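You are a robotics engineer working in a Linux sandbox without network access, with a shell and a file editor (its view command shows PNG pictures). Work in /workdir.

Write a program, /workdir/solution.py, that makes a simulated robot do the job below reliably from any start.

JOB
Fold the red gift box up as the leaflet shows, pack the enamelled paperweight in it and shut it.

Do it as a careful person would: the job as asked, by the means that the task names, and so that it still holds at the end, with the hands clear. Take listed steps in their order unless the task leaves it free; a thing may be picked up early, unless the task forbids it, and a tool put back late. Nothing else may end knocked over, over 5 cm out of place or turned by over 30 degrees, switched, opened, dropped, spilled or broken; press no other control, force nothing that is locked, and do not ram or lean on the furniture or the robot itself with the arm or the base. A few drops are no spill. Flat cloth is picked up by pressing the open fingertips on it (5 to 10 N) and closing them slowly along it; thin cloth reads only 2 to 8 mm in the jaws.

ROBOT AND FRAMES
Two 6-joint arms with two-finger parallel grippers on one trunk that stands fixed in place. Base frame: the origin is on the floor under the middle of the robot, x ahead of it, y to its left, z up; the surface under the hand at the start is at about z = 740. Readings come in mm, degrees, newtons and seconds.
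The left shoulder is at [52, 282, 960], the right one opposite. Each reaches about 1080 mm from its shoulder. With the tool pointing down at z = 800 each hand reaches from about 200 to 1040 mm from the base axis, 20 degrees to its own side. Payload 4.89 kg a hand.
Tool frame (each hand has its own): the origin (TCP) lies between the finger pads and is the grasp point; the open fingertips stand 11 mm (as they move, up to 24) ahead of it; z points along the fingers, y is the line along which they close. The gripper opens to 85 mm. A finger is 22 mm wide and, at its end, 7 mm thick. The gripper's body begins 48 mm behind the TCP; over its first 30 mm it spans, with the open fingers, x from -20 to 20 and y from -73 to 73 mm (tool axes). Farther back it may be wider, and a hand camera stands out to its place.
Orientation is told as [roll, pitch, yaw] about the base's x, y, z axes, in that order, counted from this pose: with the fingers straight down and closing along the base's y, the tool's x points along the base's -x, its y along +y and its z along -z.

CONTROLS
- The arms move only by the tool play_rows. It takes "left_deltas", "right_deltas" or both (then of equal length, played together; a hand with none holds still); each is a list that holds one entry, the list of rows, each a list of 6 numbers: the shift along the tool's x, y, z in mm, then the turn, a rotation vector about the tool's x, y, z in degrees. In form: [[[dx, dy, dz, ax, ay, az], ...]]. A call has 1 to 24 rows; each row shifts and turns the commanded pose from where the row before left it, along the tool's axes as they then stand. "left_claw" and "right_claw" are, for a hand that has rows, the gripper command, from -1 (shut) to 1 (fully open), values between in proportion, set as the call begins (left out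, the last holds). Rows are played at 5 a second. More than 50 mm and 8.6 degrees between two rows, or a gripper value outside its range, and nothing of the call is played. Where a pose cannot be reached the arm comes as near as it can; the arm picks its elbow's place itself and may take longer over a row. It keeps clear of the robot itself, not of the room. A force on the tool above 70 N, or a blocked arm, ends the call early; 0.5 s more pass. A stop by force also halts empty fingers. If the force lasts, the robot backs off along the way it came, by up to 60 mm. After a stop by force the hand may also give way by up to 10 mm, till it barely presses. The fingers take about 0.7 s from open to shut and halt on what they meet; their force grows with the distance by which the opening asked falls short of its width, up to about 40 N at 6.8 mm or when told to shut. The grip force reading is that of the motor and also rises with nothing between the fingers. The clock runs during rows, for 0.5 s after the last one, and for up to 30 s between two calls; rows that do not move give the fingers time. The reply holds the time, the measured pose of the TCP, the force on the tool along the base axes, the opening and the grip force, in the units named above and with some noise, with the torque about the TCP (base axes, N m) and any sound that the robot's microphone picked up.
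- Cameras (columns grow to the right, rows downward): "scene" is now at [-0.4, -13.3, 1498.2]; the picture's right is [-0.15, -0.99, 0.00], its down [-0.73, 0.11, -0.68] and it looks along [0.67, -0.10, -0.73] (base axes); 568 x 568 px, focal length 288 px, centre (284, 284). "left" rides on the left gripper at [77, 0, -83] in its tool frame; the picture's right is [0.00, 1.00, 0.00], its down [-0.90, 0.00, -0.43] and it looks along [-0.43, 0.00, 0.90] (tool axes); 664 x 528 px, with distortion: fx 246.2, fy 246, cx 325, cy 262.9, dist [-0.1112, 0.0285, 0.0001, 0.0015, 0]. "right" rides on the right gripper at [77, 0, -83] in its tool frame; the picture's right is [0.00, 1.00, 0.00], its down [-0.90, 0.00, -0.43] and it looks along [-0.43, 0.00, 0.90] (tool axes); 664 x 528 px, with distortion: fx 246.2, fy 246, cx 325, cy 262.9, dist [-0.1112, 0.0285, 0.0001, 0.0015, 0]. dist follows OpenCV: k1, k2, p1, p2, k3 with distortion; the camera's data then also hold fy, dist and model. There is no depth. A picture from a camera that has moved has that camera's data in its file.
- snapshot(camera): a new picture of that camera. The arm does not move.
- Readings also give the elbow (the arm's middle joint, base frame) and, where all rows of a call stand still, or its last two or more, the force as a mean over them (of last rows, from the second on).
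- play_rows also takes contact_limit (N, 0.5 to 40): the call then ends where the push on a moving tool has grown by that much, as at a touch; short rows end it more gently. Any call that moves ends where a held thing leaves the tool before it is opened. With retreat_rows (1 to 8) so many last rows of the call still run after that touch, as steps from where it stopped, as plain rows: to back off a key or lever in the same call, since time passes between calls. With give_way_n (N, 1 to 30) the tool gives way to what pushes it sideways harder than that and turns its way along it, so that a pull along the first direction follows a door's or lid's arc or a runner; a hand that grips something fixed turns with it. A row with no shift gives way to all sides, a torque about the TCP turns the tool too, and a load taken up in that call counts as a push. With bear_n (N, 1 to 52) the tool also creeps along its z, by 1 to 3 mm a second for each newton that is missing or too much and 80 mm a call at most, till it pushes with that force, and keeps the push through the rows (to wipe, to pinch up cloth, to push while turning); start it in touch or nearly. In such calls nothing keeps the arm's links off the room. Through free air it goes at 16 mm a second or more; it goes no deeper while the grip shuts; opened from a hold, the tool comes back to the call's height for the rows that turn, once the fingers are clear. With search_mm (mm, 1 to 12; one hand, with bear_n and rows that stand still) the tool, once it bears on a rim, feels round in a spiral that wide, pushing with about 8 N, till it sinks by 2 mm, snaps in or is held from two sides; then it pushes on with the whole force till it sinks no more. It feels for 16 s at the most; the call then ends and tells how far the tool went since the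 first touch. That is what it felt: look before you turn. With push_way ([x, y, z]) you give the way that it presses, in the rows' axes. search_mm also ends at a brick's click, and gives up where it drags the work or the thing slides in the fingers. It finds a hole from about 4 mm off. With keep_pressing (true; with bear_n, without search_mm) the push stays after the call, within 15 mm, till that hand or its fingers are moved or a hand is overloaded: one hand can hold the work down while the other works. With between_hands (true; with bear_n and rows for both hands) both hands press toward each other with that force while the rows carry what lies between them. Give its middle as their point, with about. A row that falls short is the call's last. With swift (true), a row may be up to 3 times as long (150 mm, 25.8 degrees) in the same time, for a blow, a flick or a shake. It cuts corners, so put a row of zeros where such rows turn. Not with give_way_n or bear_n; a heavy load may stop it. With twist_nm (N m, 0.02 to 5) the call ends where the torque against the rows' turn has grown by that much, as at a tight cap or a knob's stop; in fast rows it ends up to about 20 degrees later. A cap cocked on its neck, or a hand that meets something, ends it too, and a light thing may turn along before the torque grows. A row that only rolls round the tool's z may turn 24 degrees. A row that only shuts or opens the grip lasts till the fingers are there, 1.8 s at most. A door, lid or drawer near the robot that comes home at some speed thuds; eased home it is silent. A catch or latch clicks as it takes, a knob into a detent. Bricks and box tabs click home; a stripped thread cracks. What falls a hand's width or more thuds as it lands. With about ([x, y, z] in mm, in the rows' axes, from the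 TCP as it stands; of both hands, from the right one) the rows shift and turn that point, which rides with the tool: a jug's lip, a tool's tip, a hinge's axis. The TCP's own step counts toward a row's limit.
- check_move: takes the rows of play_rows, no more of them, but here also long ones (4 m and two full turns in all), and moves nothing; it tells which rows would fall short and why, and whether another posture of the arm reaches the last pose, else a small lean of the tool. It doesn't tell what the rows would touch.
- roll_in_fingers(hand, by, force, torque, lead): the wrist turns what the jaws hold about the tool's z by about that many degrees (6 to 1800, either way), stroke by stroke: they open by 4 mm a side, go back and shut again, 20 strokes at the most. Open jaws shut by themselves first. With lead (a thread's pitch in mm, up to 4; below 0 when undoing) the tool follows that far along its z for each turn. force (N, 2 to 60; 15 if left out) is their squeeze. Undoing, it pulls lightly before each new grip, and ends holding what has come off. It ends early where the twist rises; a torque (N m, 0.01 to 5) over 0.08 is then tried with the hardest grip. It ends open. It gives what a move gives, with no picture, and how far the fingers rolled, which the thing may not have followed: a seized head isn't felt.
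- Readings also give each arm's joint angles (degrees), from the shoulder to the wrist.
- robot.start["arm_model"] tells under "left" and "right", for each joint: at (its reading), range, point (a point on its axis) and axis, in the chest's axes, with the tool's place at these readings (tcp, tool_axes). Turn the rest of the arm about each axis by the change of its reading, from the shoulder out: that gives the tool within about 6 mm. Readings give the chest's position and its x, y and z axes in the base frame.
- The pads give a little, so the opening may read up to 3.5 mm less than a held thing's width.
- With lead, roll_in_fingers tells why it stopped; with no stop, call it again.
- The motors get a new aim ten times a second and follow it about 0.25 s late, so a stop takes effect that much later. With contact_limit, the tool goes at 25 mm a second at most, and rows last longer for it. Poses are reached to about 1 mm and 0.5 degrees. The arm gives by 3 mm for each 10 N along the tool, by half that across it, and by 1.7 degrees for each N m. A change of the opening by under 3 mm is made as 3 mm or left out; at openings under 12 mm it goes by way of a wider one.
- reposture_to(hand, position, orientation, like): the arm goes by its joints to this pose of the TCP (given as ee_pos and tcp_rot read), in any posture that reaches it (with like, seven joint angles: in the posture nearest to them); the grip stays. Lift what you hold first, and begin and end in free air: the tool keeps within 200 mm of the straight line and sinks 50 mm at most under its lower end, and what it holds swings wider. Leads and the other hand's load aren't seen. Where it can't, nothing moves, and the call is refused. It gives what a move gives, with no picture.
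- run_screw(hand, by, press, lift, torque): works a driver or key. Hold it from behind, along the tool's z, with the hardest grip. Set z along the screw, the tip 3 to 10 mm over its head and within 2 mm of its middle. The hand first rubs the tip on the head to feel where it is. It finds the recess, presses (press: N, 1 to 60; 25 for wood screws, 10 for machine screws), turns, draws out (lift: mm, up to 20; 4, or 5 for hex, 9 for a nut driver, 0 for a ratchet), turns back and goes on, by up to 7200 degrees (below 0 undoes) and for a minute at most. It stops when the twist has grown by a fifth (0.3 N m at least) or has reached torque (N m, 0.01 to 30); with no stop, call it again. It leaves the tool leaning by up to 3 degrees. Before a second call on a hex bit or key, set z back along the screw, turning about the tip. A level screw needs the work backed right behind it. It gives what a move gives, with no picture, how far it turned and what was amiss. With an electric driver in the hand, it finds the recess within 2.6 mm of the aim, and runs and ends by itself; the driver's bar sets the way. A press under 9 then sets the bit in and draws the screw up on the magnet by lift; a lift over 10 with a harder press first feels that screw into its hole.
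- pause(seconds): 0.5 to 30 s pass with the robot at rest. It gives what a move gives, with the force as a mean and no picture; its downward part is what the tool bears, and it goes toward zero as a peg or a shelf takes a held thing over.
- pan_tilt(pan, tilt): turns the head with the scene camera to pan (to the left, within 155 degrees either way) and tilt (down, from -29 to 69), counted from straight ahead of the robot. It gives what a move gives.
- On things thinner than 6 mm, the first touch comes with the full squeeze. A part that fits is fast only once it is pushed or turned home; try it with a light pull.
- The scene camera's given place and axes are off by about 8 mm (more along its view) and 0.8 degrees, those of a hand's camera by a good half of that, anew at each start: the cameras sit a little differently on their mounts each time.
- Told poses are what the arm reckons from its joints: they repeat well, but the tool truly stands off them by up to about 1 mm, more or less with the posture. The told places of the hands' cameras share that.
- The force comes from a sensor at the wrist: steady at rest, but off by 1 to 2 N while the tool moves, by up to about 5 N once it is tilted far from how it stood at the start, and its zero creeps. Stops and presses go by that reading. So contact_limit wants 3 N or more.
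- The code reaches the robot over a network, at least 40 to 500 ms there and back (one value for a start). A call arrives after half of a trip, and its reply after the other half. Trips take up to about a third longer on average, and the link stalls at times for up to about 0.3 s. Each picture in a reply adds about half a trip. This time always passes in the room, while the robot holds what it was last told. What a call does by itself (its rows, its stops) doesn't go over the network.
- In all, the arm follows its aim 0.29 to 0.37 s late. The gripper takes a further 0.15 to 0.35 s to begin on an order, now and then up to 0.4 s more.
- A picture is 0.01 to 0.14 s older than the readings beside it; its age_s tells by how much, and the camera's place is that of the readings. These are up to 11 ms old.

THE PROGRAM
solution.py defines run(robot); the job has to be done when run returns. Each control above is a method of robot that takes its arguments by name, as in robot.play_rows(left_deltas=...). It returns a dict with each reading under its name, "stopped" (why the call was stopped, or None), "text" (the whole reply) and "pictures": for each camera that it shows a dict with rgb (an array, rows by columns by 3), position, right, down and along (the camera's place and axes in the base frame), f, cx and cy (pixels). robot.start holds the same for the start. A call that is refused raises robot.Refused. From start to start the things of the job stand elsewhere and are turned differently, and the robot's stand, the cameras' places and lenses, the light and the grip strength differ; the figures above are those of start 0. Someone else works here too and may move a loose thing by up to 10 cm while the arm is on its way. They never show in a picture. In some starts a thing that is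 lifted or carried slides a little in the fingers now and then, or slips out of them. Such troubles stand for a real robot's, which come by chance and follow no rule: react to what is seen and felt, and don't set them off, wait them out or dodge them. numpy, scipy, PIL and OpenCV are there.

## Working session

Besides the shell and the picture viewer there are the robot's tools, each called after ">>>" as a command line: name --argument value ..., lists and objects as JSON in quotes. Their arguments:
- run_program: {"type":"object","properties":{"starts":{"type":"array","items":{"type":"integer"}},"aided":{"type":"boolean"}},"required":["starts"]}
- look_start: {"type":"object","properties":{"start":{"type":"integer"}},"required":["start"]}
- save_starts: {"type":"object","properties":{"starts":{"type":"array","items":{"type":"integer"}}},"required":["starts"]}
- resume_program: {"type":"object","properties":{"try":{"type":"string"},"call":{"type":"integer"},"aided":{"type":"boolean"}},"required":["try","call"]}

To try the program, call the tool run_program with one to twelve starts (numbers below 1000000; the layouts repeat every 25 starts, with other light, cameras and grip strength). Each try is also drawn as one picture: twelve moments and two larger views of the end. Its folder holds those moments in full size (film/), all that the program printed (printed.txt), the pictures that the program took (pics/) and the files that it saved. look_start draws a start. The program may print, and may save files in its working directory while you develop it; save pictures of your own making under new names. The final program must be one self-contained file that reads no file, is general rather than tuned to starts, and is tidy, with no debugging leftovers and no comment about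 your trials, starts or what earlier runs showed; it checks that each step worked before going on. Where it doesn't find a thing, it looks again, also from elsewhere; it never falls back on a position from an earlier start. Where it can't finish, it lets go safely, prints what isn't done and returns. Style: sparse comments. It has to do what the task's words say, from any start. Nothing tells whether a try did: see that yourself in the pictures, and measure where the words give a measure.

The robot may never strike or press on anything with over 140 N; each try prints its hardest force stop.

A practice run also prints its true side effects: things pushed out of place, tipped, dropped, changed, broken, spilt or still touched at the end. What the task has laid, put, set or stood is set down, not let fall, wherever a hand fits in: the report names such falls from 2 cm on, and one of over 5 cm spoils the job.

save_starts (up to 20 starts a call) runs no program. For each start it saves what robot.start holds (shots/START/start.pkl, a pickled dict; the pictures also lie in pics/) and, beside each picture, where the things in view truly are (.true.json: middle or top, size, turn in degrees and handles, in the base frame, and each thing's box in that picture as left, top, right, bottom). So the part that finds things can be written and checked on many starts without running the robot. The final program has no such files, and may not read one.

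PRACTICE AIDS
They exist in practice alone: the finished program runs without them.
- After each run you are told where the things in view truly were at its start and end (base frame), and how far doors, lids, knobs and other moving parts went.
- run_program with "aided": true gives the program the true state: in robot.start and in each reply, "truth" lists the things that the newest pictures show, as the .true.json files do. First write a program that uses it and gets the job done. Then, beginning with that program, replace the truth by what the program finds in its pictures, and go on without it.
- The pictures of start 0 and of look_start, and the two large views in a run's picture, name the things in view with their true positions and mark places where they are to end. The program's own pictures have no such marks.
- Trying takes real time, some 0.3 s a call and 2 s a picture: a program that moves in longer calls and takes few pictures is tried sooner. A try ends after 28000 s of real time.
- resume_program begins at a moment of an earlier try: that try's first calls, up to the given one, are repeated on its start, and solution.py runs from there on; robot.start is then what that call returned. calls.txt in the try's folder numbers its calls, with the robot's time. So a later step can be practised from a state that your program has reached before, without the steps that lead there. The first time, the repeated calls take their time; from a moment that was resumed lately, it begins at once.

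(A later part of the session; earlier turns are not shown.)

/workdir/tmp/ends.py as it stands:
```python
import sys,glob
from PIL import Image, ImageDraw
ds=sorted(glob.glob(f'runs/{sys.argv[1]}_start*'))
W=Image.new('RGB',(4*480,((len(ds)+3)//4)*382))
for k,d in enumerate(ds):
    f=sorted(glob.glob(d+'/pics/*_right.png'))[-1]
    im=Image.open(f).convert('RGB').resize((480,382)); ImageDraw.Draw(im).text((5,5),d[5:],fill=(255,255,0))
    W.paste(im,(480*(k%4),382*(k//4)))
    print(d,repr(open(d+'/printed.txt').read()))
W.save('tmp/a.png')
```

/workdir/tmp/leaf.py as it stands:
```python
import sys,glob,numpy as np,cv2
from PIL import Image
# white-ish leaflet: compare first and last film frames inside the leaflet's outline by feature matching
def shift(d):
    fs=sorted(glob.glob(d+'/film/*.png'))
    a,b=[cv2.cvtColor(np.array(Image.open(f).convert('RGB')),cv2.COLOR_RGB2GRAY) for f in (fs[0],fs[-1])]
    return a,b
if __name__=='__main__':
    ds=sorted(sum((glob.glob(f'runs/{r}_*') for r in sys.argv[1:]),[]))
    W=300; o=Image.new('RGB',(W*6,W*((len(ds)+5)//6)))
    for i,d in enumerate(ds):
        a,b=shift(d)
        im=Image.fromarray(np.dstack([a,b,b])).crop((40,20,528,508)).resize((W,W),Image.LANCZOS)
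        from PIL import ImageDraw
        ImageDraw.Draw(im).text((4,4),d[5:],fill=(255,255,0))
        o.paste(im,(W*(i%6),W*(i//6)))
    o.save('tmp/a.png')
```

>>> run_program --starts '[61,123,124,125,126,127,128,129,210,237,242,243]'

```text
start 61: the program ran to its end; ended at 1011 s after 496 calls; force stops 0; side effects: none; picture: runs/115_start61/film.png
truly, at the start (base frame, mm): red gift box middle [495.0, 101.0, 741.0], turned -11.0 degrees; enamelled paperweight middle [499.0, -238.0, 751.0], turned 11.0 degrees; red gift box inside top [496.0, 102.0, 743.0], turned -11.0 degrees; red gift box back wall middle [510.0, 178.0, 741.0], turned to -0.0 degrees (shut 90.0, open 0.0); red gift box lid middle [523.0, 249.0, 741.0], turned to -0.0 degrees (shut 90.0, open 0.0); red gift box right back ear middle [621.0, 156.0, 741.0], turned to 0.0 degrees (shut 90.0, open 0.0); red gift box right lid wing middle [624.0, 233.0, 741.0], turned to 0.0 degrees (shut 90.0, open 0.0); red gift box right side middle [607.0, 80.0, 741.0], turned to 0.0 degrees (shut 90.0, open 0.0); red gift box left back ear middle [399.0, 198.0, 741.0], turned to 0.0 degrees (shut 90.0, open 0.0); red gift box lid flap middle [536.0, 317.0, 741.0], turned to 0.0 degrees (shut 90.0, open 0.0); red gift box left lid wing middle [423.0, 271.0, 741.0], turned to 0.0 degrees (shut 90.0, open 0.0); red gift box front wall middle [481.0, 24.0, 741.0], turned to -0.0 degrees (shut 90.0, open 0.0); red gift box left side middle [384.0, 122.0, 741.0], turned to 0.0 degrees (shut 90.0, open 0.0); red gift box right front ear middle [592.0, 1.0, 741.0], turned to -0.0 degrees (shut 90.0, open 0.0); red gift box wall top middle [476.0, -1.0, 741.0], turned to -0.0 degrees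 (shut 90.0, open 0.0); red gift box inner wall middle [472.0, -25.0, 741.0], turned to -0.0 degrees (shut 90.0, open 0.0)
truly, at the end (base frame, mm): red gift box back wall middle [514.0, 182.0, 763.0], turned to 87.0 degrees (shut 90.0, open 0.0); red gift box left lid wing middle [419.0, 145.0, 770.0], turned to 92.8 degrees (shut 90.0, open 0.0); red gift box lid middle [505.0, 133.0, 785.0], turned to 92.1 degrees (shut 90.0, open 0.0); red gift box left side middle [413.0, 142.0, 763.0], turned to 89.0 degrees (shut 90.0, open 0.0); red gift box wall top middle [494.0, 73.0, 785.0], turned to 81.7 degrees (shut 90.0, open 0.0); red gift box left front ear middle [430.0, 84.0, 763.0], turned to 89.5 degrees (shut 90.0, open 0.0); red gift box lid flap middle [496.0, 81.0, 769.0], turned to 87.2 degrees (shut 90.0, open 0.0); red gift box inner wall middle [495.0, 77.0, 764.0], turned to 97.2 degrees (shut 90.0, open 0.0); red gift box front wall middle [494.0, 70.0, 763.0], turned to 89.4 degrees (shut 90.0, open 0.0); red gift box right side middle [594.0, 110.0, 763.0], turned to 90.0 degrees (shut 90.0, open 0.0)
truly, parts that move: red gift box back wall turns from 90 (shut) to 0 (open) degrees: -0 at the start, -0.1 to 91.5 on the way, 87 at the end; red gift box lid turns from 90 (shut) to 0 (open) degrees: -0 at the start, -0.2 to 92.1 on the way, 92.1 at the end; red gift box right back ear turns from 90 (shut) to 0 (open) degrees: 0 at the start, -26.1 to 157.9 on the way, 89.3 at the end; red gift box right lid wing turns from 90 (shut) to 0 (open) degrees: 0 at the start, 0 to 159.5 on the way, 93.2 at the end; red gift box right side turns from 90 (shut) to 0 (open) degrees: 0 at the start, 0 to 145.3 on the way, 90 at the end; red gift box left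 back ear turns from 90 (shut) to 0 (open) degrees: 0 at the start, -32.3 to 157.8 on the way, 89.4 at the end; red gift box lid flap turns from 90 (shut) to 0 (open) degrees: 0 at the start, -8.4 to 102.6 on the way, 87.2 at the end; red gift box left lid wing turns from 90 (shut) to 0 (open) degrees: 0 at the start, -0.4 to 159.3 on the way, 92.8 at the end
back wall: stopped in row 13 (left hand): the held thing left the tool; the commanded pose is now the measured one
pack: the paperweight slipped out

start 123: the program ran to its end; ended at 770 s after 457 calls; force stops 0; side effects: none; picture: runs/115_start123/film.png
truly, at the start (base frame, mm): red gift box middle [753.0, 86.0, 741.0], turned 33.0 degrees; enamelled paperweight middle [682.0, -225.0, 751.0], turned -107.0 degrees; red gift box inside top [752.0, 88.0, 743.0], turned 33.0 degrees; red gift box lid middle [670.0, 213.0, 741.0], turned to -0.0 degrees (shut 90.0, open 0.0); red gift box left lid wing middle [583.0, 159.0, 741.0], turned to 0.0 degrees (shut 90.0, open 0.0); red gift box lid flap middle [633.0, 271.0, 741.0], turned to 0.0 degrees (shut 90.0, open 0.0); red gift box back wall middle [710.0, 152.0, 741.0], turned to -0.0 degrees (shut 90.0, open 0.0); red gift box left back ear middle [616.0, 90.0, 741.0], turned to 0.0 degrees (shut 90.0, open 0.0); red gift box right lid wing middle [755.0, 271.0, 741.0], turned to 0.0 degrees (shut 90.0, open 0.0); red gift box right back ear middle [805.0, 213.0, 741.0], turned to 0.0 degrees (shut 90.0, open 0.0); red gift box left side middle [658.0, 25.0, 741.0], turned to 0.0 degrees (shut 90.0, open 0.0); red gift box right side middle [848.0, 148.0, 741.0], turned to 0.0 degrees (shut 90.0, open 0.0); red gift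 box front wall middle [795.0, 21.0, 741.0], turned to -0.0 degrees (shut 90.0, open 0.0); red gift box left front ear middle [702.0, -43.0, 741.0], turned to -0.0 degrees (shut 90.0, open 0.0); red gift box wall top middle [809.0, 0.0, 741.0], turned to -0.0 degrees (shut 90.0, open 0.0); red gift box right front ear middle [891.0, 80.0, 741.0], turned to -0.0 degrees (shut 90.0, open 0.0)
truly, at the end (base frame, mm): red gift box middle [673.0, 69.0, 741.0], turned 2.0 degrees; red gift box left lid wing middle [587.0, 71.0, 770.0], turned to 91.8 degrees (shut 90.0, open 0.0); red gift box left side middle [582.0, 66.0, 763.0], turned to 90.0 degrees (shut 90.0, open 0.0)
truly, parts that move: red gift box lid turns from 90 (shut) to 0 (open) degrees: -0 at the start, -4 to 92 on the way, 92 at the end; red gift box left lid wing turns from 90 (shut) to 0 (open) degrees: 0 at the start, 0 to 158.7 on the way, 91.8 at the end; red gift box lid flap turns from 90 (shut) to 0 (open) degrees: 0 at the start, -7.8 to 105.9 on the way, 87.3 at the end; red gift box back wall turns from 90 (shut) to 0 (open) degrees: -0 at the start, -0.1 to 90.6 on the way, 86.9 at the end; red gift box left back ear turns from 90 (shut) to 0 (open) degrees: 0 at the start, -38.6 to 158.9 on the way, 89.3 at the end; red gift box right lid wing turns from 90 (shut) to 0 (open) degrees: 0 at the start, -0.2 to 158.6 on the way, 91.7 at the end; red gift box right back ear turns from 90 (shut) to 0 (open) degrees: 0 at the start, -27.9 to 154.5 on the way, 89.3 at the end; red gift box left side turns from 90 (shut) to 0 (open) degrees: 0 at the start, 0 to 149 on the way, 90 at the end

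start 124: the program ran to its end; ended at 868 s after 456 calls; force stops 0; side effects: none; picture: runs/115_start124/film.png
truly, at the start (base frame, mm): red gift box middle [767.0, 109.0, 741.0], turned -118.0 degrees; enamelled paperweight middle [823.0, -263.0, 751.0], turned 164.0 degrees; red gift box inside top [769.0, 108.0, 743.0], turned -118.0 degrees; red gift box inner wall middle [655.0, 169.0, 741.0], turned to -0.0 degrees (shut 90.0, open 0.0); red gift box wall top middle [676.0, 158.0, 741.0], turned to -0.0 degrees (shut 90.0, open 0.0); red gift box front wall middle [698.0, 146.0, 741.0], turned to -0.0 degrees (shut 90.0, open 0.0); red gift box right front ear middle [643.0, 47.0, 741.0], turned to -0.0 degrees (shut 90.0, open 0.0); red gift box left front ear middle [749.0, 247.0, 741.0], turned to -0.0 degrees (shut 90.0, open 0.0); red gift box right side middle [714.0, 9.0, 741.0], turned to 0.0 degrees (shut 90.0, open 0.0); red gift box right back ear middle [783.0, -27.0, 741.0], turned to 0.0 degrees (shut 90.0, open 0.0); red gift box left side middle [820.0, 209.0, 741.0], turned to 0.0 degrees (shut 90.0, open 0.0); red gift box right lid wing middle [855.0, -54.0, 741.0], turned to 0.0 degrees (shut 90.0, open 0.0); red gift box back wall middle [836.0, 72.0, 741.0], turned to -0.0 degrees (shut 90.0, open 0.0); red gift box left back ear middle [889.0, 172.0, 741.0], turned to 0.0 degrees (shut 90.0, open 0.0)
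truly, at the end (base frame, mm): red gift box middle [694.0, 39.0, 741.0], turned -2.0 degrees
truly, parts that move: red gift box inner wall turns from 90 (shut) to 0 (open) degrees: -0 at the start, -0.8 to 109.1 on the way, 96.9 at the end; red gift box wall top turns from 90 (shut) to 0 (open) degrees: -0 at the start, -0.6 to 98.5 on the way, 82 at the end; red gift box front wall turns from 90 (shut) to 0 (open) degrees: -0 at the start, -0.2 to 90.7 on the way, 89.4 at the end; red gift box right front ear turns from 90 (shut) to 0 (open) degrees: -0 at the start, -28 to 155.9 on the way, 89.5 at the end; red gift box left front ear turns from 90 (shut) to 0 (open) degrees: -0 at the start, -24.2 to 158.1 on the way, 89.5 at the end; red gift box right side turns from 90 (shut) to 0 (open) degrees: 0 at the start, 0 to 146.6 on the way, 88.9 at the end; red gift box right back ear turns from 90 (shut) to 0 (open) degrees: 0 at the start, -27.9 to 155.5 on the way, 89.4 at the end; red gift box left side turns from 90 (shut) to 0 (open) degrees: 0 at the start, -1.3 to 144.6 on the way, 89.7 at the end

start 125: the program ran to its end; ended at 839 s after 458 calls; force stops 0; side effects: none; picture: runs/115_start125/film.png
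truly, at the start (base frame, mm): red gift box middle [761.0, 145.0, 741.0], turned -38.0 degrees; enamelled paperweight middle [756.0, -298.0, 751.0], turned 126.0 degrees; red gift box inside top [762.0, 146.0, 743.0], turned -38.0 degrees; red gift box left side middle [671.0, 214.0, 741.0], turned to 0.0 degrees (shut 90.0, open 0.0); red gift box left back ear middle [719.0, 275.0, 741.0], turned to 0.0 degrees (shut 90.0, open 0.0); red gift box left front ear middle [622.0, 151.0, 741.0], turned to -0.0 degrees (shut 90.0, open 0.0); red gift box left lid wing middle [773.0, 329.0, 741.0], turned to 0.0 degrees (shut 90.0, open 0.0); red gift box back wall middle [808.0, 207.0, 741.0], turned to -0.0 degrees (shut 90.0, open 0.0); red gift box front wall middle [713.0, 83.0, 741.0], turned to -0.0 degrees (shut 90.0, open 0.0); red gift box wall top middle [698.0, 63.0, 741.0], turned to -0.0 degrees (shut 90.0, open 0.0); red gift box inner wall middle [683.0, 44.0, 741.0], turned to -0.0 degrees (shut 90.0, open 0.0); red gift box lid middle [853.0, 265.0, 741.0], turned to -0.0 degrees (shut 90.0, open 0.0)
truly, at the end (base frame, mm): red gift box left lid wing middle [587.0, 78.0, 769.0], turned to 92.9 degrees (shut 90.0, open 0.0); red gift box left side middle [581.0, 74.0, 763.0], turned to 89.5 degrees (shut 90.0, open 0.0)
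truly, parts that move: red gift box left side turns from 90 (shut) to 0 (open) degrees: 0 at the start, 0 to 146.9 on the way, 89.5 at the end; red gift box left back ear turns from 90 (shut) to 0 (open) degrees: 0 at the start, -29.4 to 156.8 on the way, 89.3 at the end; red gift box left front ear turns from 90 (shut) to 0 (open) degrees: -0 at the start, -29.5 to 157.1 on the way, 89.5 at the end; red gift box left lid wing turns from 90 (shut) to 0 (open) degrees: 0 at the start, -0.2 to 159.9 on the way, 92.9 at the end; red gift box back wall turns from 90 (shut) to 0 (open) degrees: -0 at the start, -0.2 to 91.3 on the way, 87 at the end; red gift box front wall turns from 90 (shut) to 0 (open) degrees: -0 at the start, -0 to 90.7 on the way, 89.4 at the end; red gift box wall top turns from 90 (shut) to 0 (open) degrees: -0 at the start, -0.5 to 98.5 on the way, 81.8 at the end; red gift box inner wall turns from 90 (shut) to 0 (open) degrees: -0 at the start, -0.7 to 108.8 on the way, 97.2 at the end

start 126: the program ran to its end; ended at 793 s after 449 calls; force stops 0; side effects: none; picture: runs/115_start126/film.png
truly, at the start (base frame, mm): red gift box middle [696.0, 65.0, 741.0], turned 149.0 degrees; enamelled paperweight middle [751.0, -250.0, 751.0], turned -161.0 degrees; red gift box inside top [695.0, 64.0, 743.0], turned 149.0 degrees; red gift box right front ear middle [641.0, 192.0, 741.0], turned to -0.0 degrees (shut 90.0, open 0.0); red gift box inner wall middle [762.0, 174.0, 741.0], turned to -0.0 degrees (shut 90.0, open 0.0); red gift box wall top middle [749.0, 154.0, 741.0], turned to -0.0 degrees (shut 90.0, open 0.0); red gift box front wall middle [736.0, 132.0, 741.0], turned to -0.0 degrees (shut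 90.0, open 0.0); red gift box right side middle [599.0, 124.0, 741.0], turned to 0.0 degrees (shut 90.0, open 0.0); red gift box left front ear middle [834.0, 76.0, 741.0], turned to -0.0 degrees (shut 90.0, open 0.0); red gift box right back ear middle [559.0, 57.0, 741.0], turned to 0.0 degrees (shut 90.0, open 0.0); red gift box lid flap middle [582.0, -123.0, 741.0], turned to 0.0 degrees (shut 90.0, open 0.0); red gift box left lid wing middle [704.0, -119.0, 741.0], turned to 0.0 degrees (shut 90.0, open 0.0); red gift box left side middle [793.0, 7.0, 741.0], turned to 0.0 degrees (shut 90.0, open 0.0); red gift box back wall middle [655.0, -2.0, 741.0], turned to -0.0 degrees (shut 90.0, open 0.0); red gift box lid middle [618.0, -64.0, 741.0], turned to -0.0 degrees (shut 90.0, open 0.0)
truly, at the end (base frame, mm): red gift box middle [683.0, 50.0, 741.0], turned 0.0 degrees
truly, parts that move: red gift box right front ear turns from 90 (shut) to 0 (open) degrees: -0 at the start, -25 to 153.3 on the way, 89.5 at the end; red gift box inner wall turns from 90 (shut) to 0 (open) degrees: -0 at the start, -1.1 to 108.6 on the way, 97.4 at the end; red gift box wall top turns from 90 (shut) to 0 (open) degrees: -0 at the start, -0.5 to 98.7 on the way, 81.5 at the end; red gift box front wall turns from 90 (shut) to 0 (open) degrees: -0 at the start, -0.2 to 90.8 on the way, 89.4 at the end; red gift box right side turns from 90 (shut) to 0 (open) degrees: 0 at the start, 0 to 144.9 on the way, 89.5 at the end; red gift box left front ear turns from 90 (shut) to 0 (open) degrees: -0 at the start, -26.5 to 160.3 on the way, 89.5 at the end; red gift box right back ear turns from 90 (shut) to 0 (open) degrees: 0 at the start, -25 to 156.1 on the way, 89.3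 at the end; red gift box lid flap turns from 90 (shut) to 0 (open) degrees: 0 at the start, -11.1 to 102 on the way, 87.6 at the end

start 127: the program ran to its end; ended at 983 s after 485 calls; force stops 0; side effects: none; picture: runs/115_start127/film.png
truly, at the start (base frame, mm): red gift box middle [793.0, 82.0, 741.0], turned -27.0 degrees; enamelled paperweight middle [833.0, -206.0, 751.0], turned 18.0 degrees; red gift box inside top [794.0, 83.0, 743.0], turned -27.0 degrees; red gift box left side middle [692.0, 132.0, 741.0], turned to 0.0 degrees (shut 90.0, open 0.0); red gift box left front ear middle [656.0, 60.0, 741.0], turned to -0.0 degrees (shut 90.0, open 0.0); red gift box left back ear middle [727.0, 202.0, 741.0], turned to 0.0 degrees (shut 90.0, open 0.0); red gift box left lid wing middle [770.0, 265.0, 741.0], turned to 0.0 degrees (shut 90.0, open 0.0); red gift box inner wall middle [736.0, -33.0, 741.0], turned to -0.0 degrees (shut 90.0, open 0.0); red gift box wall top middle [747.0, -11.0, 741.0], turned to -0.0 degrees (shut 90.0, open 0.0); red gift box front wall middle [758.0, 12.0, 741.0], turned to -0.0 degrees (shut 90.0, open 0.0); red gift box back wall middle [828.0, 152.0, 741.0], turned to -0.0 degrees (shut 90.0, open 0.0); red gift box lid middle [861.0, 217.0, 741.0], turned to -0.0 degrees (shut 90.0, open 0.0)
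truly, at the end (base frame, mm): 
truly, parts that move: red gift box left side turns from 90 (shut) to 0 (open) degrees: 0 at the start, 0 to 146.5 on the way, 89.6 at the end; red gift box left front ear turns from 90 (shut) to 0 (open) degrees: -0 at the start, -27.9 to 159.2 on the way, 89.5 at the end; red gift box left back ear turns from 90 (shut) to 0 (open) degrees: 0 at the start, -27.9 to 156.3 on the way, 89.3 at the end; red gift box left lid wing turns from 90 (shut) to 0 (open) degrees: 0 at the start, -0.1 to 161.2 on the way, 93.7 at the end; red gift box inner wall turns from 90 (shut) to 0 (open) degrees: -0 at the start, -0.9 to 107 on the way, 97.6 at the end; red gift box wall top turns from 90 (shut) to 0 (open) degrees: -0 at the start, -0.5 to 98.5 on the way, 81.3 at the end; red gift box front wall turns from 90 (shut) to 0 (open) degrees: -0 at the start, -0.2 to 90.7 on the way, 89.4 at the end; red gift box back wall turns from 90 (shut) to 0 (open) degrees: -0 at the start, -0.1 to 91.4 on the way, 87 at the end
pack: stopped in row 8 (right hand): the held thing left the tool; the commanded pose is now the measured one

start 128: the program ran to its end; ended at 867 s after 460 calls; force stops 0; side effects: none; picture: runs/115_start128/film.png
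truly, at the start (base frame, mm): red gift box middle [755.0, -94.0, 741.0], turned 10.0 degrees; enamelled paperweight middle [799.0, -370.0, 751.0], turned -147.0 degrees; red gift box inside top [755.0, -93.0, 743.0], turned 10.0 degrees; red gift box left lid wing middle [628.0, 40.0, 741.0], turned to 0.0 degrees (shut 90.0, open 0.0); red gift box left back ear middle [630.0, -37.0, 741.0], turned to 0.0 degrees (shut 90.0, open 0.0); red gift box lid flap middle [717.0, 122.0, 741.0], turned to 0.0 degrees (shut 90.0, open 0.0); red gift box lid middle [729.0, 55.0, 741.0], turned to -0.0 degrees (shut 90.0, open 0.0); red gift box back wall middle [741.0, -17.0, 741.0], turned to -0.0 degrees (shut 90.0, open 0.0); red gift box left side middle [643.0, -114.0, 741.0], turned to 0.0 degrees (shut 90.0, open 0.0); red gift box right lid wing middle [830.0, 75.0, 741.0], turned to 0.0 degrees (shut 90.0, open 0.0); red gift box left front ear middle [657.0, -193.0, 741.0], turned to -0.0 degrees (shut 90.0, open 0.0); red gift box right back ear middle [853.0, 1.0, 741.0], turned to 0.0 degrees (shut 90.0, open 0.0); red gift box inner wall middle [777.0, -220.0, 741.0], turned to -0.0 degrees (shut 90.0, open 0.0); red gift box wall top middle [772.0, -196.0, 741.0], turned to -0.0 degrees (shut 90.0, open 0.0); red gift box front wall middle [768.0, -172.0, 741.0], turned to -0.0 degrees (shut 90.0, open 0.0); red gift box right side middle [866.0, -75.0, 741.0], turned to 0.0 degrees (shut 90.0, open 0.0)
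truly, at the end (base frame, mm): 
truly, parts that move: red gift box left lid wing turns from 90 (shut) to 0 (open) degrees: 0 at the start, 0 to 158.1 on the way, 91.6 at the end; red gift box left back ear turns from 90 (shut) to 0 (open) degrees: 0 at the start, -34.7 to 156.5 on the way, 89.3 at the end; red gift box lid flap turns from 90 (shut) to 0 (open) degrees: 0 at the start, -6.4 to 102.1 on the way, 87.2 at the end; red gift box lid turns from 90 (shut) to 0 (open) degrees: -0 at the start, -1.5 to 92.1 on the way, 92.1 at the end; red gift box back wall turns from 90 (shut) to 0 (open) degrees: -0 at the start, -0.1 to 91.5 on the way, 87 at the end; red gift box left side turns from 90 (shut) to 0 (open) degrees: 0 at the start, 0 to 148.1 on the way, 90 at the end; red gift box right lid wing turns from 90 (shut) to 0 (open) degrees: 0 at the start, -0.1 to 159.7 on the way, 92.3 at the end; red gift box left front ear turns from 90 (shut) to 0 (open) degrees: -0 at the start, -34.7 to 157.7 on the way, 89.5 at the end

start 129: the program ran to its end; ended at 774 s after 446 calls; force stops 0; side effects: none; picture: runs/115_start129/film.png
truly, at the start (base frame, mm): red gift box middle [720.0, 64.0, 741.0], turned -113.0 degrees; enamelled paperweight middle [793.0, -244.0, 751.0], turned -22.0 degrees; red gift box inside top [722.0, 63.0, 743.0], turned -113.0 degrees; red gift box left front ear middle [690.0, 199.0, 741.0], turned to -0.0 degrees (shut 90.0, open 0.0); red gift box inner wall middle [602.0, 113.0, 741.0], turned to 0.0 degrees (shut 90.0, open 0.0); red gift box wall top middle [625.0, 104.0, 741.0], turned to -0.0 degrees (shut 90.0, open 0.0); red gift box front wall middle [648.0, 94.0, 741.0], turned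 to -0.0 degrees (shut 90.0, open 0.0); red gift box left side middle [764.0, 168.0, 741.0], turned to 0.0 degrees (shut 90.0, open 0.0); red gift box right front ear middle [602.0, -9.0, 741.0], turned to -0.0 degrees (shut 90.0, open 0.0); red gift box left back ear middle [835.0, 138.0, 741.0], turned to 0.0 degrees (shut 90.0, open 0.0); red gift box back wall middle [792.0, 33.0, 741.0], turned to -0.0 degrees (shut 90.0, open 0.0); red gift box right side middle [676.0, -41.0, 741.0], turned to 0.0 degrees (shut 90.0, open 0.0); red gift box right back ear middle [748.0, -70.0, 741.0], turned to 0.0 degrees (shut 90.0, open 0.0)
truly, at the end (base frame, mm): 
truly, parts that move: red gift box left front ear turns from 90 (shut) to 0 (open) degrees: -0 at the start, -33.2 to 158.3 on the way, 89.5 at the end; red gift box inner wall turns from 90 (shut) to 0 (open) degrees: 0 at the start, -1 to 108.8 on the way, 96.2 at the end; red gift box wall top turns from 90 (shut) to 0 (open) degrees: -0 at the start, -0.5 to 98.4 on the way, 82.7 at the end; red gift box front wall turns from 90 (shut) to 0 (open) degrees: -0 at the start, -0 to 90.7 on the way, 89.3 at the end; red gift box left side turns from 90 (shut) to 0 (open) degrees: 0 at the start, 0 to 147.7 on the way, 90.1 at the end; red gift box right front ear turns from 90 (shut) to 0 (open) degrees: -0 at the start, -25.4 to 155.7 on the way, 89.5 at the end; red gift box left back ear turns from 90 (shut) to 0 (open) degrees: 0 at the start, -33.1 to 157.3 on the way, 89.3 at the end; red gift box back wall turns from 90 (shut) to 0 (open) degrees: -0 at the start, -0.2 to 91.1 on the way, 86.9 at the end

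start 210: the program ran to its end; ended at 767 s after 455 calls; force stops 0; side effects: none; picture: runs/115_start210/film.png
truly, at the start (base frame, mm): red gift box middle [796.0, 24.0, 741.0], turned -21.0 degrees; enamelled paperweight middle [780.0, -273.0, 751.0], turned 131.0 degrees; red gift box inside top [797.0, 25.0, 743.0], turned -21.0 degrees; red gift box left lid wing middle [757.0, 204.0, 741.0], turned to 0.0 degrees (shut 90.0, open 0.0); red gift box left back ear middle [719.0, 137.0, 741.0], turned to 0.0 degrees (shut 90.0, open 0.0); red gift box lid flap middle [876.0, 228.0, 741.0], turned to 0.0 degrees (shut 90.0, open 0.0); red gift box lid middle [851.0, 164.0, 741.0], turned to -0.0 degrees (shut 90.0, open 0.0); red gift box back wall middle [825.0, 96.0, 741.0], turned to -0.0 degrees (shut 90.0, open 0.0); red gift box left side middle [691.0, 65.0, 741.0], turned to 0.0 degrees (shut 90.0, open 0.0); red gift box right lid wing middle [948.0, 130.0, 741.0], turned to 0.0 degrees (shut 90.0, open 0.0); red gift box inner wall middle [750.0, -95.0, 741.0], turned to -0.0 degrees (shut 90.0, open 0.0); red gift box wall top middle [759.0, -73.0, 741.0], turned to -0.0 degrees (shut 90.0, open 0.0); red gift box left front ear middle [662.0, -10.0, 741.0], turned to -0.0 degrees (shut 90.0, open 0.0); red gift box right back ear middle [930.0, 55.0, 741.0], turned to 0.0 degrees (shut 90.0, open 0.0); red gift box front wall middle [768.0, -49.0, 741.0], turned to -0.0 degrees (shut 90.0, open 0.0); red gift box right front ear middle [872.0, -92.0, 741.0], turned to -0.0 degrees (shut 90.0, open 0.0)
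truly, at the end (base frame, mm): 
truly, parts that move: red gift box left lid wing turns from 90 (shut) to 0 (open) degrees: 0 at the start, -0.1 to 160.5 on the way, 92.5 at the end; red gift box left back ear turns from 90 (shut) to 0 (open) degrees: 0 at the start, -27.9 to 157 on the way, 89.3 at the end; red gift box lid flap turns from 90 (shut) to 0 (open) degrees: 0 at the start, -2.9 to 114.9 on the way, 86.8 at the end; red gift box lid turns from 90 (shut) to 0 (open) degrees: -0 at the start, -2.9 to 92.6 on the way, 92.6 at the end; red gift box back wall turns from 90 (shut) to 0 (open) degrees: -0 at the start, -0.1 to 91.4 on the way, 87 at the end; red gift box left side turns from 90 (shut) to 0 (open) degrees: 0 at the start, 0 to 146.5 on the way, 90.1 at the end; red gift box right lid wing turns from 90 (shut) to 0 (open) degrees: 0 at the start, -0.1 to 159.2 on the way, 91.6 at the end; red gift box inner wall turns from 90 (shut) to 0 (open) degrees: -0 at the start, -1.1 to 108.7 on the way, 96.9 at the end

start 237: the program ran to its end; ended at 889 s after 465 calls; force stops 0; side effects: none; picture: runs/115_start237/film.png
truly, at the start (base frame, mm): red gift box middle [392.0, 5.0, 741.0], turned 17.0 degrees; enamelled paperweight middle [424.0, -205.0, 751.0], turned -6.0 degrees; red gift box inside top [392.0, 6.0, 743.0], turned 17.0 degrees; box leaflet middle [702.0, 27.0, 873.0], turned -109.0 degrees; red gift box right back ear middle [477.0, 113.0, 741.0], turned to 0.0 degrees (shut 90.0, open 0.0); red gift box right lid wing middle [444.0, 182.0, 741.0], turned to 0.0 degrees (shut 90.0, open 0.0); red gift box right side middle [500.0, 39.0, 741.0], turned to 0.0 degrees (shut 90.0, open 0.0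); red gift box back wall middle [369.0, 80.0, 741.0], turned to -0.0 degrees (shut 90.0, open 0.0); red gift box lid middle [347.0, 149.0, 741.0], turned to -0.0 degrees (shut 90.0, open 0.0); red gift box right front ear middle [524.0, -38.0, 741.0], turned to -0.0 degrees (shut 90.0, open 0.0); red gift box lid flap middle [327.0, 215.0, 741.0], turned to 0.0 degrees (shut 90.0, open 0.0); red gift box front wall middle [416.0, -70.0, 741.0], turned to -0.0 degrees (shut 90.0, open 0.0); red gift box inner wall middle [430.0, -117.0, 741.0], turned to -0.0 degrees (shut 90.0, open 0.0); red gift box wall top middle [423.0, -94.0, 741.0], turned to -0.0 degrees (shut 90.0, open 0.0); red gift box left lid wing middle [249.0, 121.0, 741.0], turned to 0.0 degrees (shut 90.0, open 0.0); red gift box left back ear middle [261.0, 45.0, 741.0], turned to 0.0 degrees (shut 90.0, open 0.0)
truly, at the end (base frame, mm): red gift box back wall middle [522.0, 255.0, 763.0], turned to 87.0 degrees (shut 90.0, open 0.0); red gift box lid middle [520.0, 204.0, 784.0], turned to 92.9 degrees (shut 90.0, open 0.0); red gift box left side middle [428.0, 201.0, 763.0], turned to 89.5 degrees (shut 90.0, open 0.0); red gift box wall top middle [518.0, 143.0, 785.0], turned to 85.0 degrees (shut 90.0, open 0.0); red gift box lid flap middle [518.0, 152.0, 767.0], turned to 86.5 degrees (shut 90.0, open 0.0); red gift box inner wall middle [518.0, 147.0, 764.0], turned to 94.0 degrees (shut 90.0, open 0.0); red gift box front wall middle [518.0, 140.0, 763.0], turned to 89.3 degrees (shut 90.0, open 0.0); red gift box right side middle [612.0, 193.0, 763.0], turned to 89.6 degrees (shut 90.0, open 0.0)
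truly, parts that move: red gift box right back ear turns from 90 (shut) to 0 (open) degrees: 0 at the start, -26.6 to 156.9 on the way, 89.3 at the end; red gift box right lid wing turns from 90 (shut) to 0 (open) degrees: 0 at the start, -0.4 to 157.5 on the way, 91.5 at the end; red gift box right side turns from 90 (shut) to 0 (open) degrees: 0 at the start, 0 to 145.5 on the way, 89.6 at the end; red gift box back wall turns from 90 (shut) to 0 (open) degrees: -0 at the start, -0.1 to 91.6 on the way, 87 at the end; red gift box lid turns from 90 (shut) to 0 (open) degrees: -0 at the start, -1.6 to 92.9 on the way, 92.9 at the end; red gift box right front ear turns from 90 (shut) to 0 (open) degrees: -0 at the start, -26.6 to 158.5 on the way, 89.5 at the end; red gift box lid flap turns from 90 (shut) to 0 (open) degrees: 0 at the start, -11.4 to 108.2 on the way, 86.5 at the end; red gift box front wall turns from 90 (shut) to 0 (open) degrees: -0 at the start, -0.1 to 90.7 on the way, 89.3 at the end

start 242: the program ran to its end; ended at 940 s after 515 calls; force stops 1, the hardest at 70 N; side effects: none; picture: runs/115_start242/film.png
truly, at the start (base frame, mm): red gift box middle [361.0, 124.0, 741.0], turned -38.0 degrees; enamelled paperweight middle [399.0, -149.0, 751.0], turned 18.0 degrees; red gift box inside top [362.0, 125.0, 743.0], turned -38.0 degrees; red gift box lid flap middle [497.0, 296.0, 741.0], turned to 0.0 degrees (shut 90.0, open 0.0); red gift box right lid wing middle [536.0, 181.0, 741.0], turned to 0.0 degrees (shut 90.0, open 0.0); red gift box lid middle [455.0, 243.0, 741.0], turned to -0.0 degrees (shut 90.0, open 0.0); box leaflet middle [703.0, 72.0, 873.0], turned -75.0 degrees; red gift box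 left lid wing middle [376.0, 308.0, 741.0], turned to 0.0 degrees (shut 90.0, open 0.0); red gift box back wall middle [409.0, 185.0, 741.0], turned to -0.0 degrees (shut 90.0, open 0.0); red gift box right back ear middle [497.0, 115.0, 741.0], turned to 0.0 degrees (shut 90.0, open 0.0); red gift box left back ear middle [320.0, 255.0, 741.0], turned to 0.0 degrees (shut 90.0, open 0.0); red gift box right front ear middle [399.0, -9.0, 741.0], turned to -0.0 degrees (shut 90.0, open 0.0); red gift box right side middle [449.0, 54.0, 741.0], turned to 0.0 degrees (shut 90.0, open 0.0); red gift box left side middle [272.0, 194.0, 741.0], turned to 0.0 degrees (shut 90.0, open 0.0)
truly, at the end (base frame, mm): red gift box lid middle [472.0, 343.0, 785.0], turned to 92.1 degrees (shut 90.0, open 0.0); red gift box wall top middle [474.0, 283.0, 785.0], turned to 85.0 degrees (shut 90.0, open 0.0); red gift box back wall middle [471.0, 394.0, 763.0], turned to 87.0 degrees (shut 90.0, open 0.0); red gift box left side middle [381.0, 334.0, 763.0], turned to 89.3 degrees (shut 90.0, open 0.0); red gift box lid flap middle [473.0, 291.0, 769.0], turned to 87.2 degrees (shut 90.0, open 0.0); red gift box left front ear middle [409.0, 281.0, 763.0], turned to 89.5 degrees (shut 90.0, open 0.0); red gift box inner wall middle [474.0, 286.0, 764.0], turned to 94.0 degrees (shut 90.0, open 0.0); red gift box front wall middle [474.0, 279.0, 763.0], turned to 89.3 degrees (shut 90.0, open 0.0); red gift box right side middle [564.0, 338.0, 763.0], turned to 89.6 degrees (shut 90.0, open 0.0)
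truly, parts that move: red gift box lid flap turns from 90 (shut) to 0 (open) degrees: 0 at the start, -5.1 to 111.2 on the way, 87.2 at the end; red gift box right lid wing turns from 90 (shut) to 0 (open) degrees: 0 at the start, 0 to 163.6 on the way, 94.7 at the end; red gift box lid turns from 90 (shut) to 0 (open) degrees: -0 at the start, -0.7 to 92.1 on the way, 92.1 at the end; red gift box left lid wing turns from 90 (shut) to 0 (open) degrees: 0 at the start, -0.4 to 166.4 on the way, 96.3 at the end; red gift box back wall turns from 90 (shut) to 0 (open) degrees: -0 at the start, -0.1 to 91.5 on the way, 87 at the end; red gift box right back ear turns from 90 (shut) to 0 (open) degrees: 0 at the start, -27.9 to 157.3 on the way, 89.3 at the end; red gift box left back ear turns from 90 (shut) to 0 (open) degrees: 0 at the start, -31 to 156.9 on the way, 89.3 at the end; red gift box right front ear turns from 90 (shut) to 0 (open) degrees: -0 at the start, -27.9 to 156.4 on the way, 89.5 at the end
side-: stopped in row 8 (left hand): the force on the tool passed its limit at 70 N (the readings are from after the stop); the commanded pose is now the measured one

start 243: the program ran to its end; ended at 772 s after 446 calls; force stops 0; side effects: none; picture: runs/115_start243/film.png
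truly, at the start (base frame, mm): red gift box middle [446.0, 128.0, 741.0], turned -37.0 degrees; enamelled paperweight middle [544.0, -141.0, 751.0], turned -38.0 degrees; red gift box inside top [447.0, 130.0, 743.0], turned -37.0 degrees; red gift box lid flap middle [578.0, 304.0, 741.0], turned to 0.0 degrees (shut 90.0, open 0.0); red gift box left lid wing middle [456.0, 313.0, 741.0], turned to 0.0 degrees (shut 90.0, open 0.0); red gift box lid middle [537.0, 249.0, 741.0], turned to -0.0 degrees (shut 90.0, open 0.0); red gift box back wall middle [493.0, 191.0, 741.0], turned to -0.0 degrees (shut 90.0, open 0.0); red gift box right lid wing middle [620.0, 190.0, 741.0], turned to 0.0 degrees (shut 90.0, open 0.0); red gift box left back ear middle [402.0, 258.0, 741.0], turned to 0.0 degrees (shut 90.0, open 0.0); red gift box right back ear middle [583.0, 122.0, 741.0], turned to 0.0 degrees (shut 90.0, open 0.0); red gift box left side middle [356.0, 196.0, 741.0], turned to 0.0 degrees (shut 90.0, open 0.0); red gift box right front ear middle [488.0, -4.0, 741.0], turned to -0.0 degrees (shut 90.0, open 0.0); red gift box right side middle [537.0, 60.0, 741.0], turned to 0.0 degrees (shut 90.0, open 0.0); box leaflet middle [822.0, 110.0, 873.0], turned -102.0 degrees; red gift box front wall middle [399.0, 66.0, 741.0], turned to -0.0 degrees (shut 90.0, open 0.0); red gift box left front ear middle [308.0, 132.0, 741.0], turned to -0.0 degrees (shut 90.0, open 0.0)
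truly, at the end (base frame, mm): red gift box back wall middle [531.0, 198.0, 763.0], turned to 87.0 degrees (shut 90.0, open 0.0); red gift box left lid wing middle [443.0, 147.0, 769.0], turned to 90.7 degrees (shut 90.0, open 0.0); red gift box lid middle [530.0, 148.0, 785.0], turned to 92.5 degrees (shut 90.0, open 0.0); red gift box left side middle [438.0, 143.0, 763.0], turned to 89.7 degrees (shut 90.0, open 0.0); red gift box wall top middle [528.0, 87.0, 785.0], turned to 84.0 degrees (shut 90.0, open 0.0); red gift box lid flap middle [528.0, 95.0, 768.0], turned to 86.9 degrees (shut 90.0, open 0.0); red gift box inner wall middle [528.0, 91.0, 764.0], turned to 95.0 degrees (shut 90.0, open 0.0); red gift box right side middle [621.0, 138.0, 763.0], turned to 89.0 degrees (shut 90.0, open 0.0); red gift box front wall middle [528.0, 84.0, 763.0], turned to 89.3 degrees (shut 90.0, open 0.0)
truly, parts that move: red gift box lid flap turns from 90 (shut) to 0 (open) degrees: 0 at the start, -4.9 to 102.3 on the way, 86.9 at the end; red gift box left lid wing turns from 90 (shut) to 0 (open) degrees: 0 at the start, 0 to 159.1 on the way, 90.7 at the end; red gift box lid turns from 90 (shut) to 0 (open) degrees: -0 at the start, -1.1 to 92.5 on the way, 92.5 at the end; red gift box back wall turns from 90 (shut) to 0 (open) degrees: -0 at the start, -0.5 to 91.6 on the way, 87 at the end; red gift box right lid wing turns from 90 (shut) to 0 (open) degrees: 0 at the start, 0 to 166.4 on the way, 95.7 at the end; red gift box left back ear turns from 90 (shut) to 0 (open) degrees: 0 at the start, -42 to 159.2 on the way, 89.3 at the end; red gift box right back ear turns from 90 (shut) to 0 (open) degrees: 0 at the start, -27.8 to 158 on the way, 89.3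 at the end; red gift box left side turns from 90 (shut) to 0 (open) degrees: 0 at the start, 0 to 149.8 on the way, 89.7 at the end
```

```bash
cd /workdir; python3 tmp/ends.py 115; cp tmp/a.png tmp/b.png; python3 tmp/leaf.py 115; cat tmp/leaf.py | tail -3
```

```text
runs/115_start123 ''
runs/115_start124 ''
runs/115_start125 ''
runs/115_start126 ''
runs/115_start127 'pack: stopped in row 8 (right hand): the held thing left the tool; the commanded pose is now the measured one\n'
runs/115_start128 ''
runs/115_start129 ''
runs/115_start210 ''
runs/115_start237 ''
runs/115_start242 'side-: stopped in row 8 (left hand): the force on the tool passed its limit at 70 N (the readings are from after the stop); the commanded pose is now the measured one\n'
runs/115_start243 ''
runs/115_start61 'back wall: stopped in row 13 (left hand): the held thing left the tool; the commanded pose is now the measured one\npack: the paperweight slipped out\n'
        ImageDraw.Draw(im).text((4,4),d[5:],fill=(255,255,0))
        o.paste(im,(W*(i%6),W*(i//6)))
    o.save('tmp/a.png')
```

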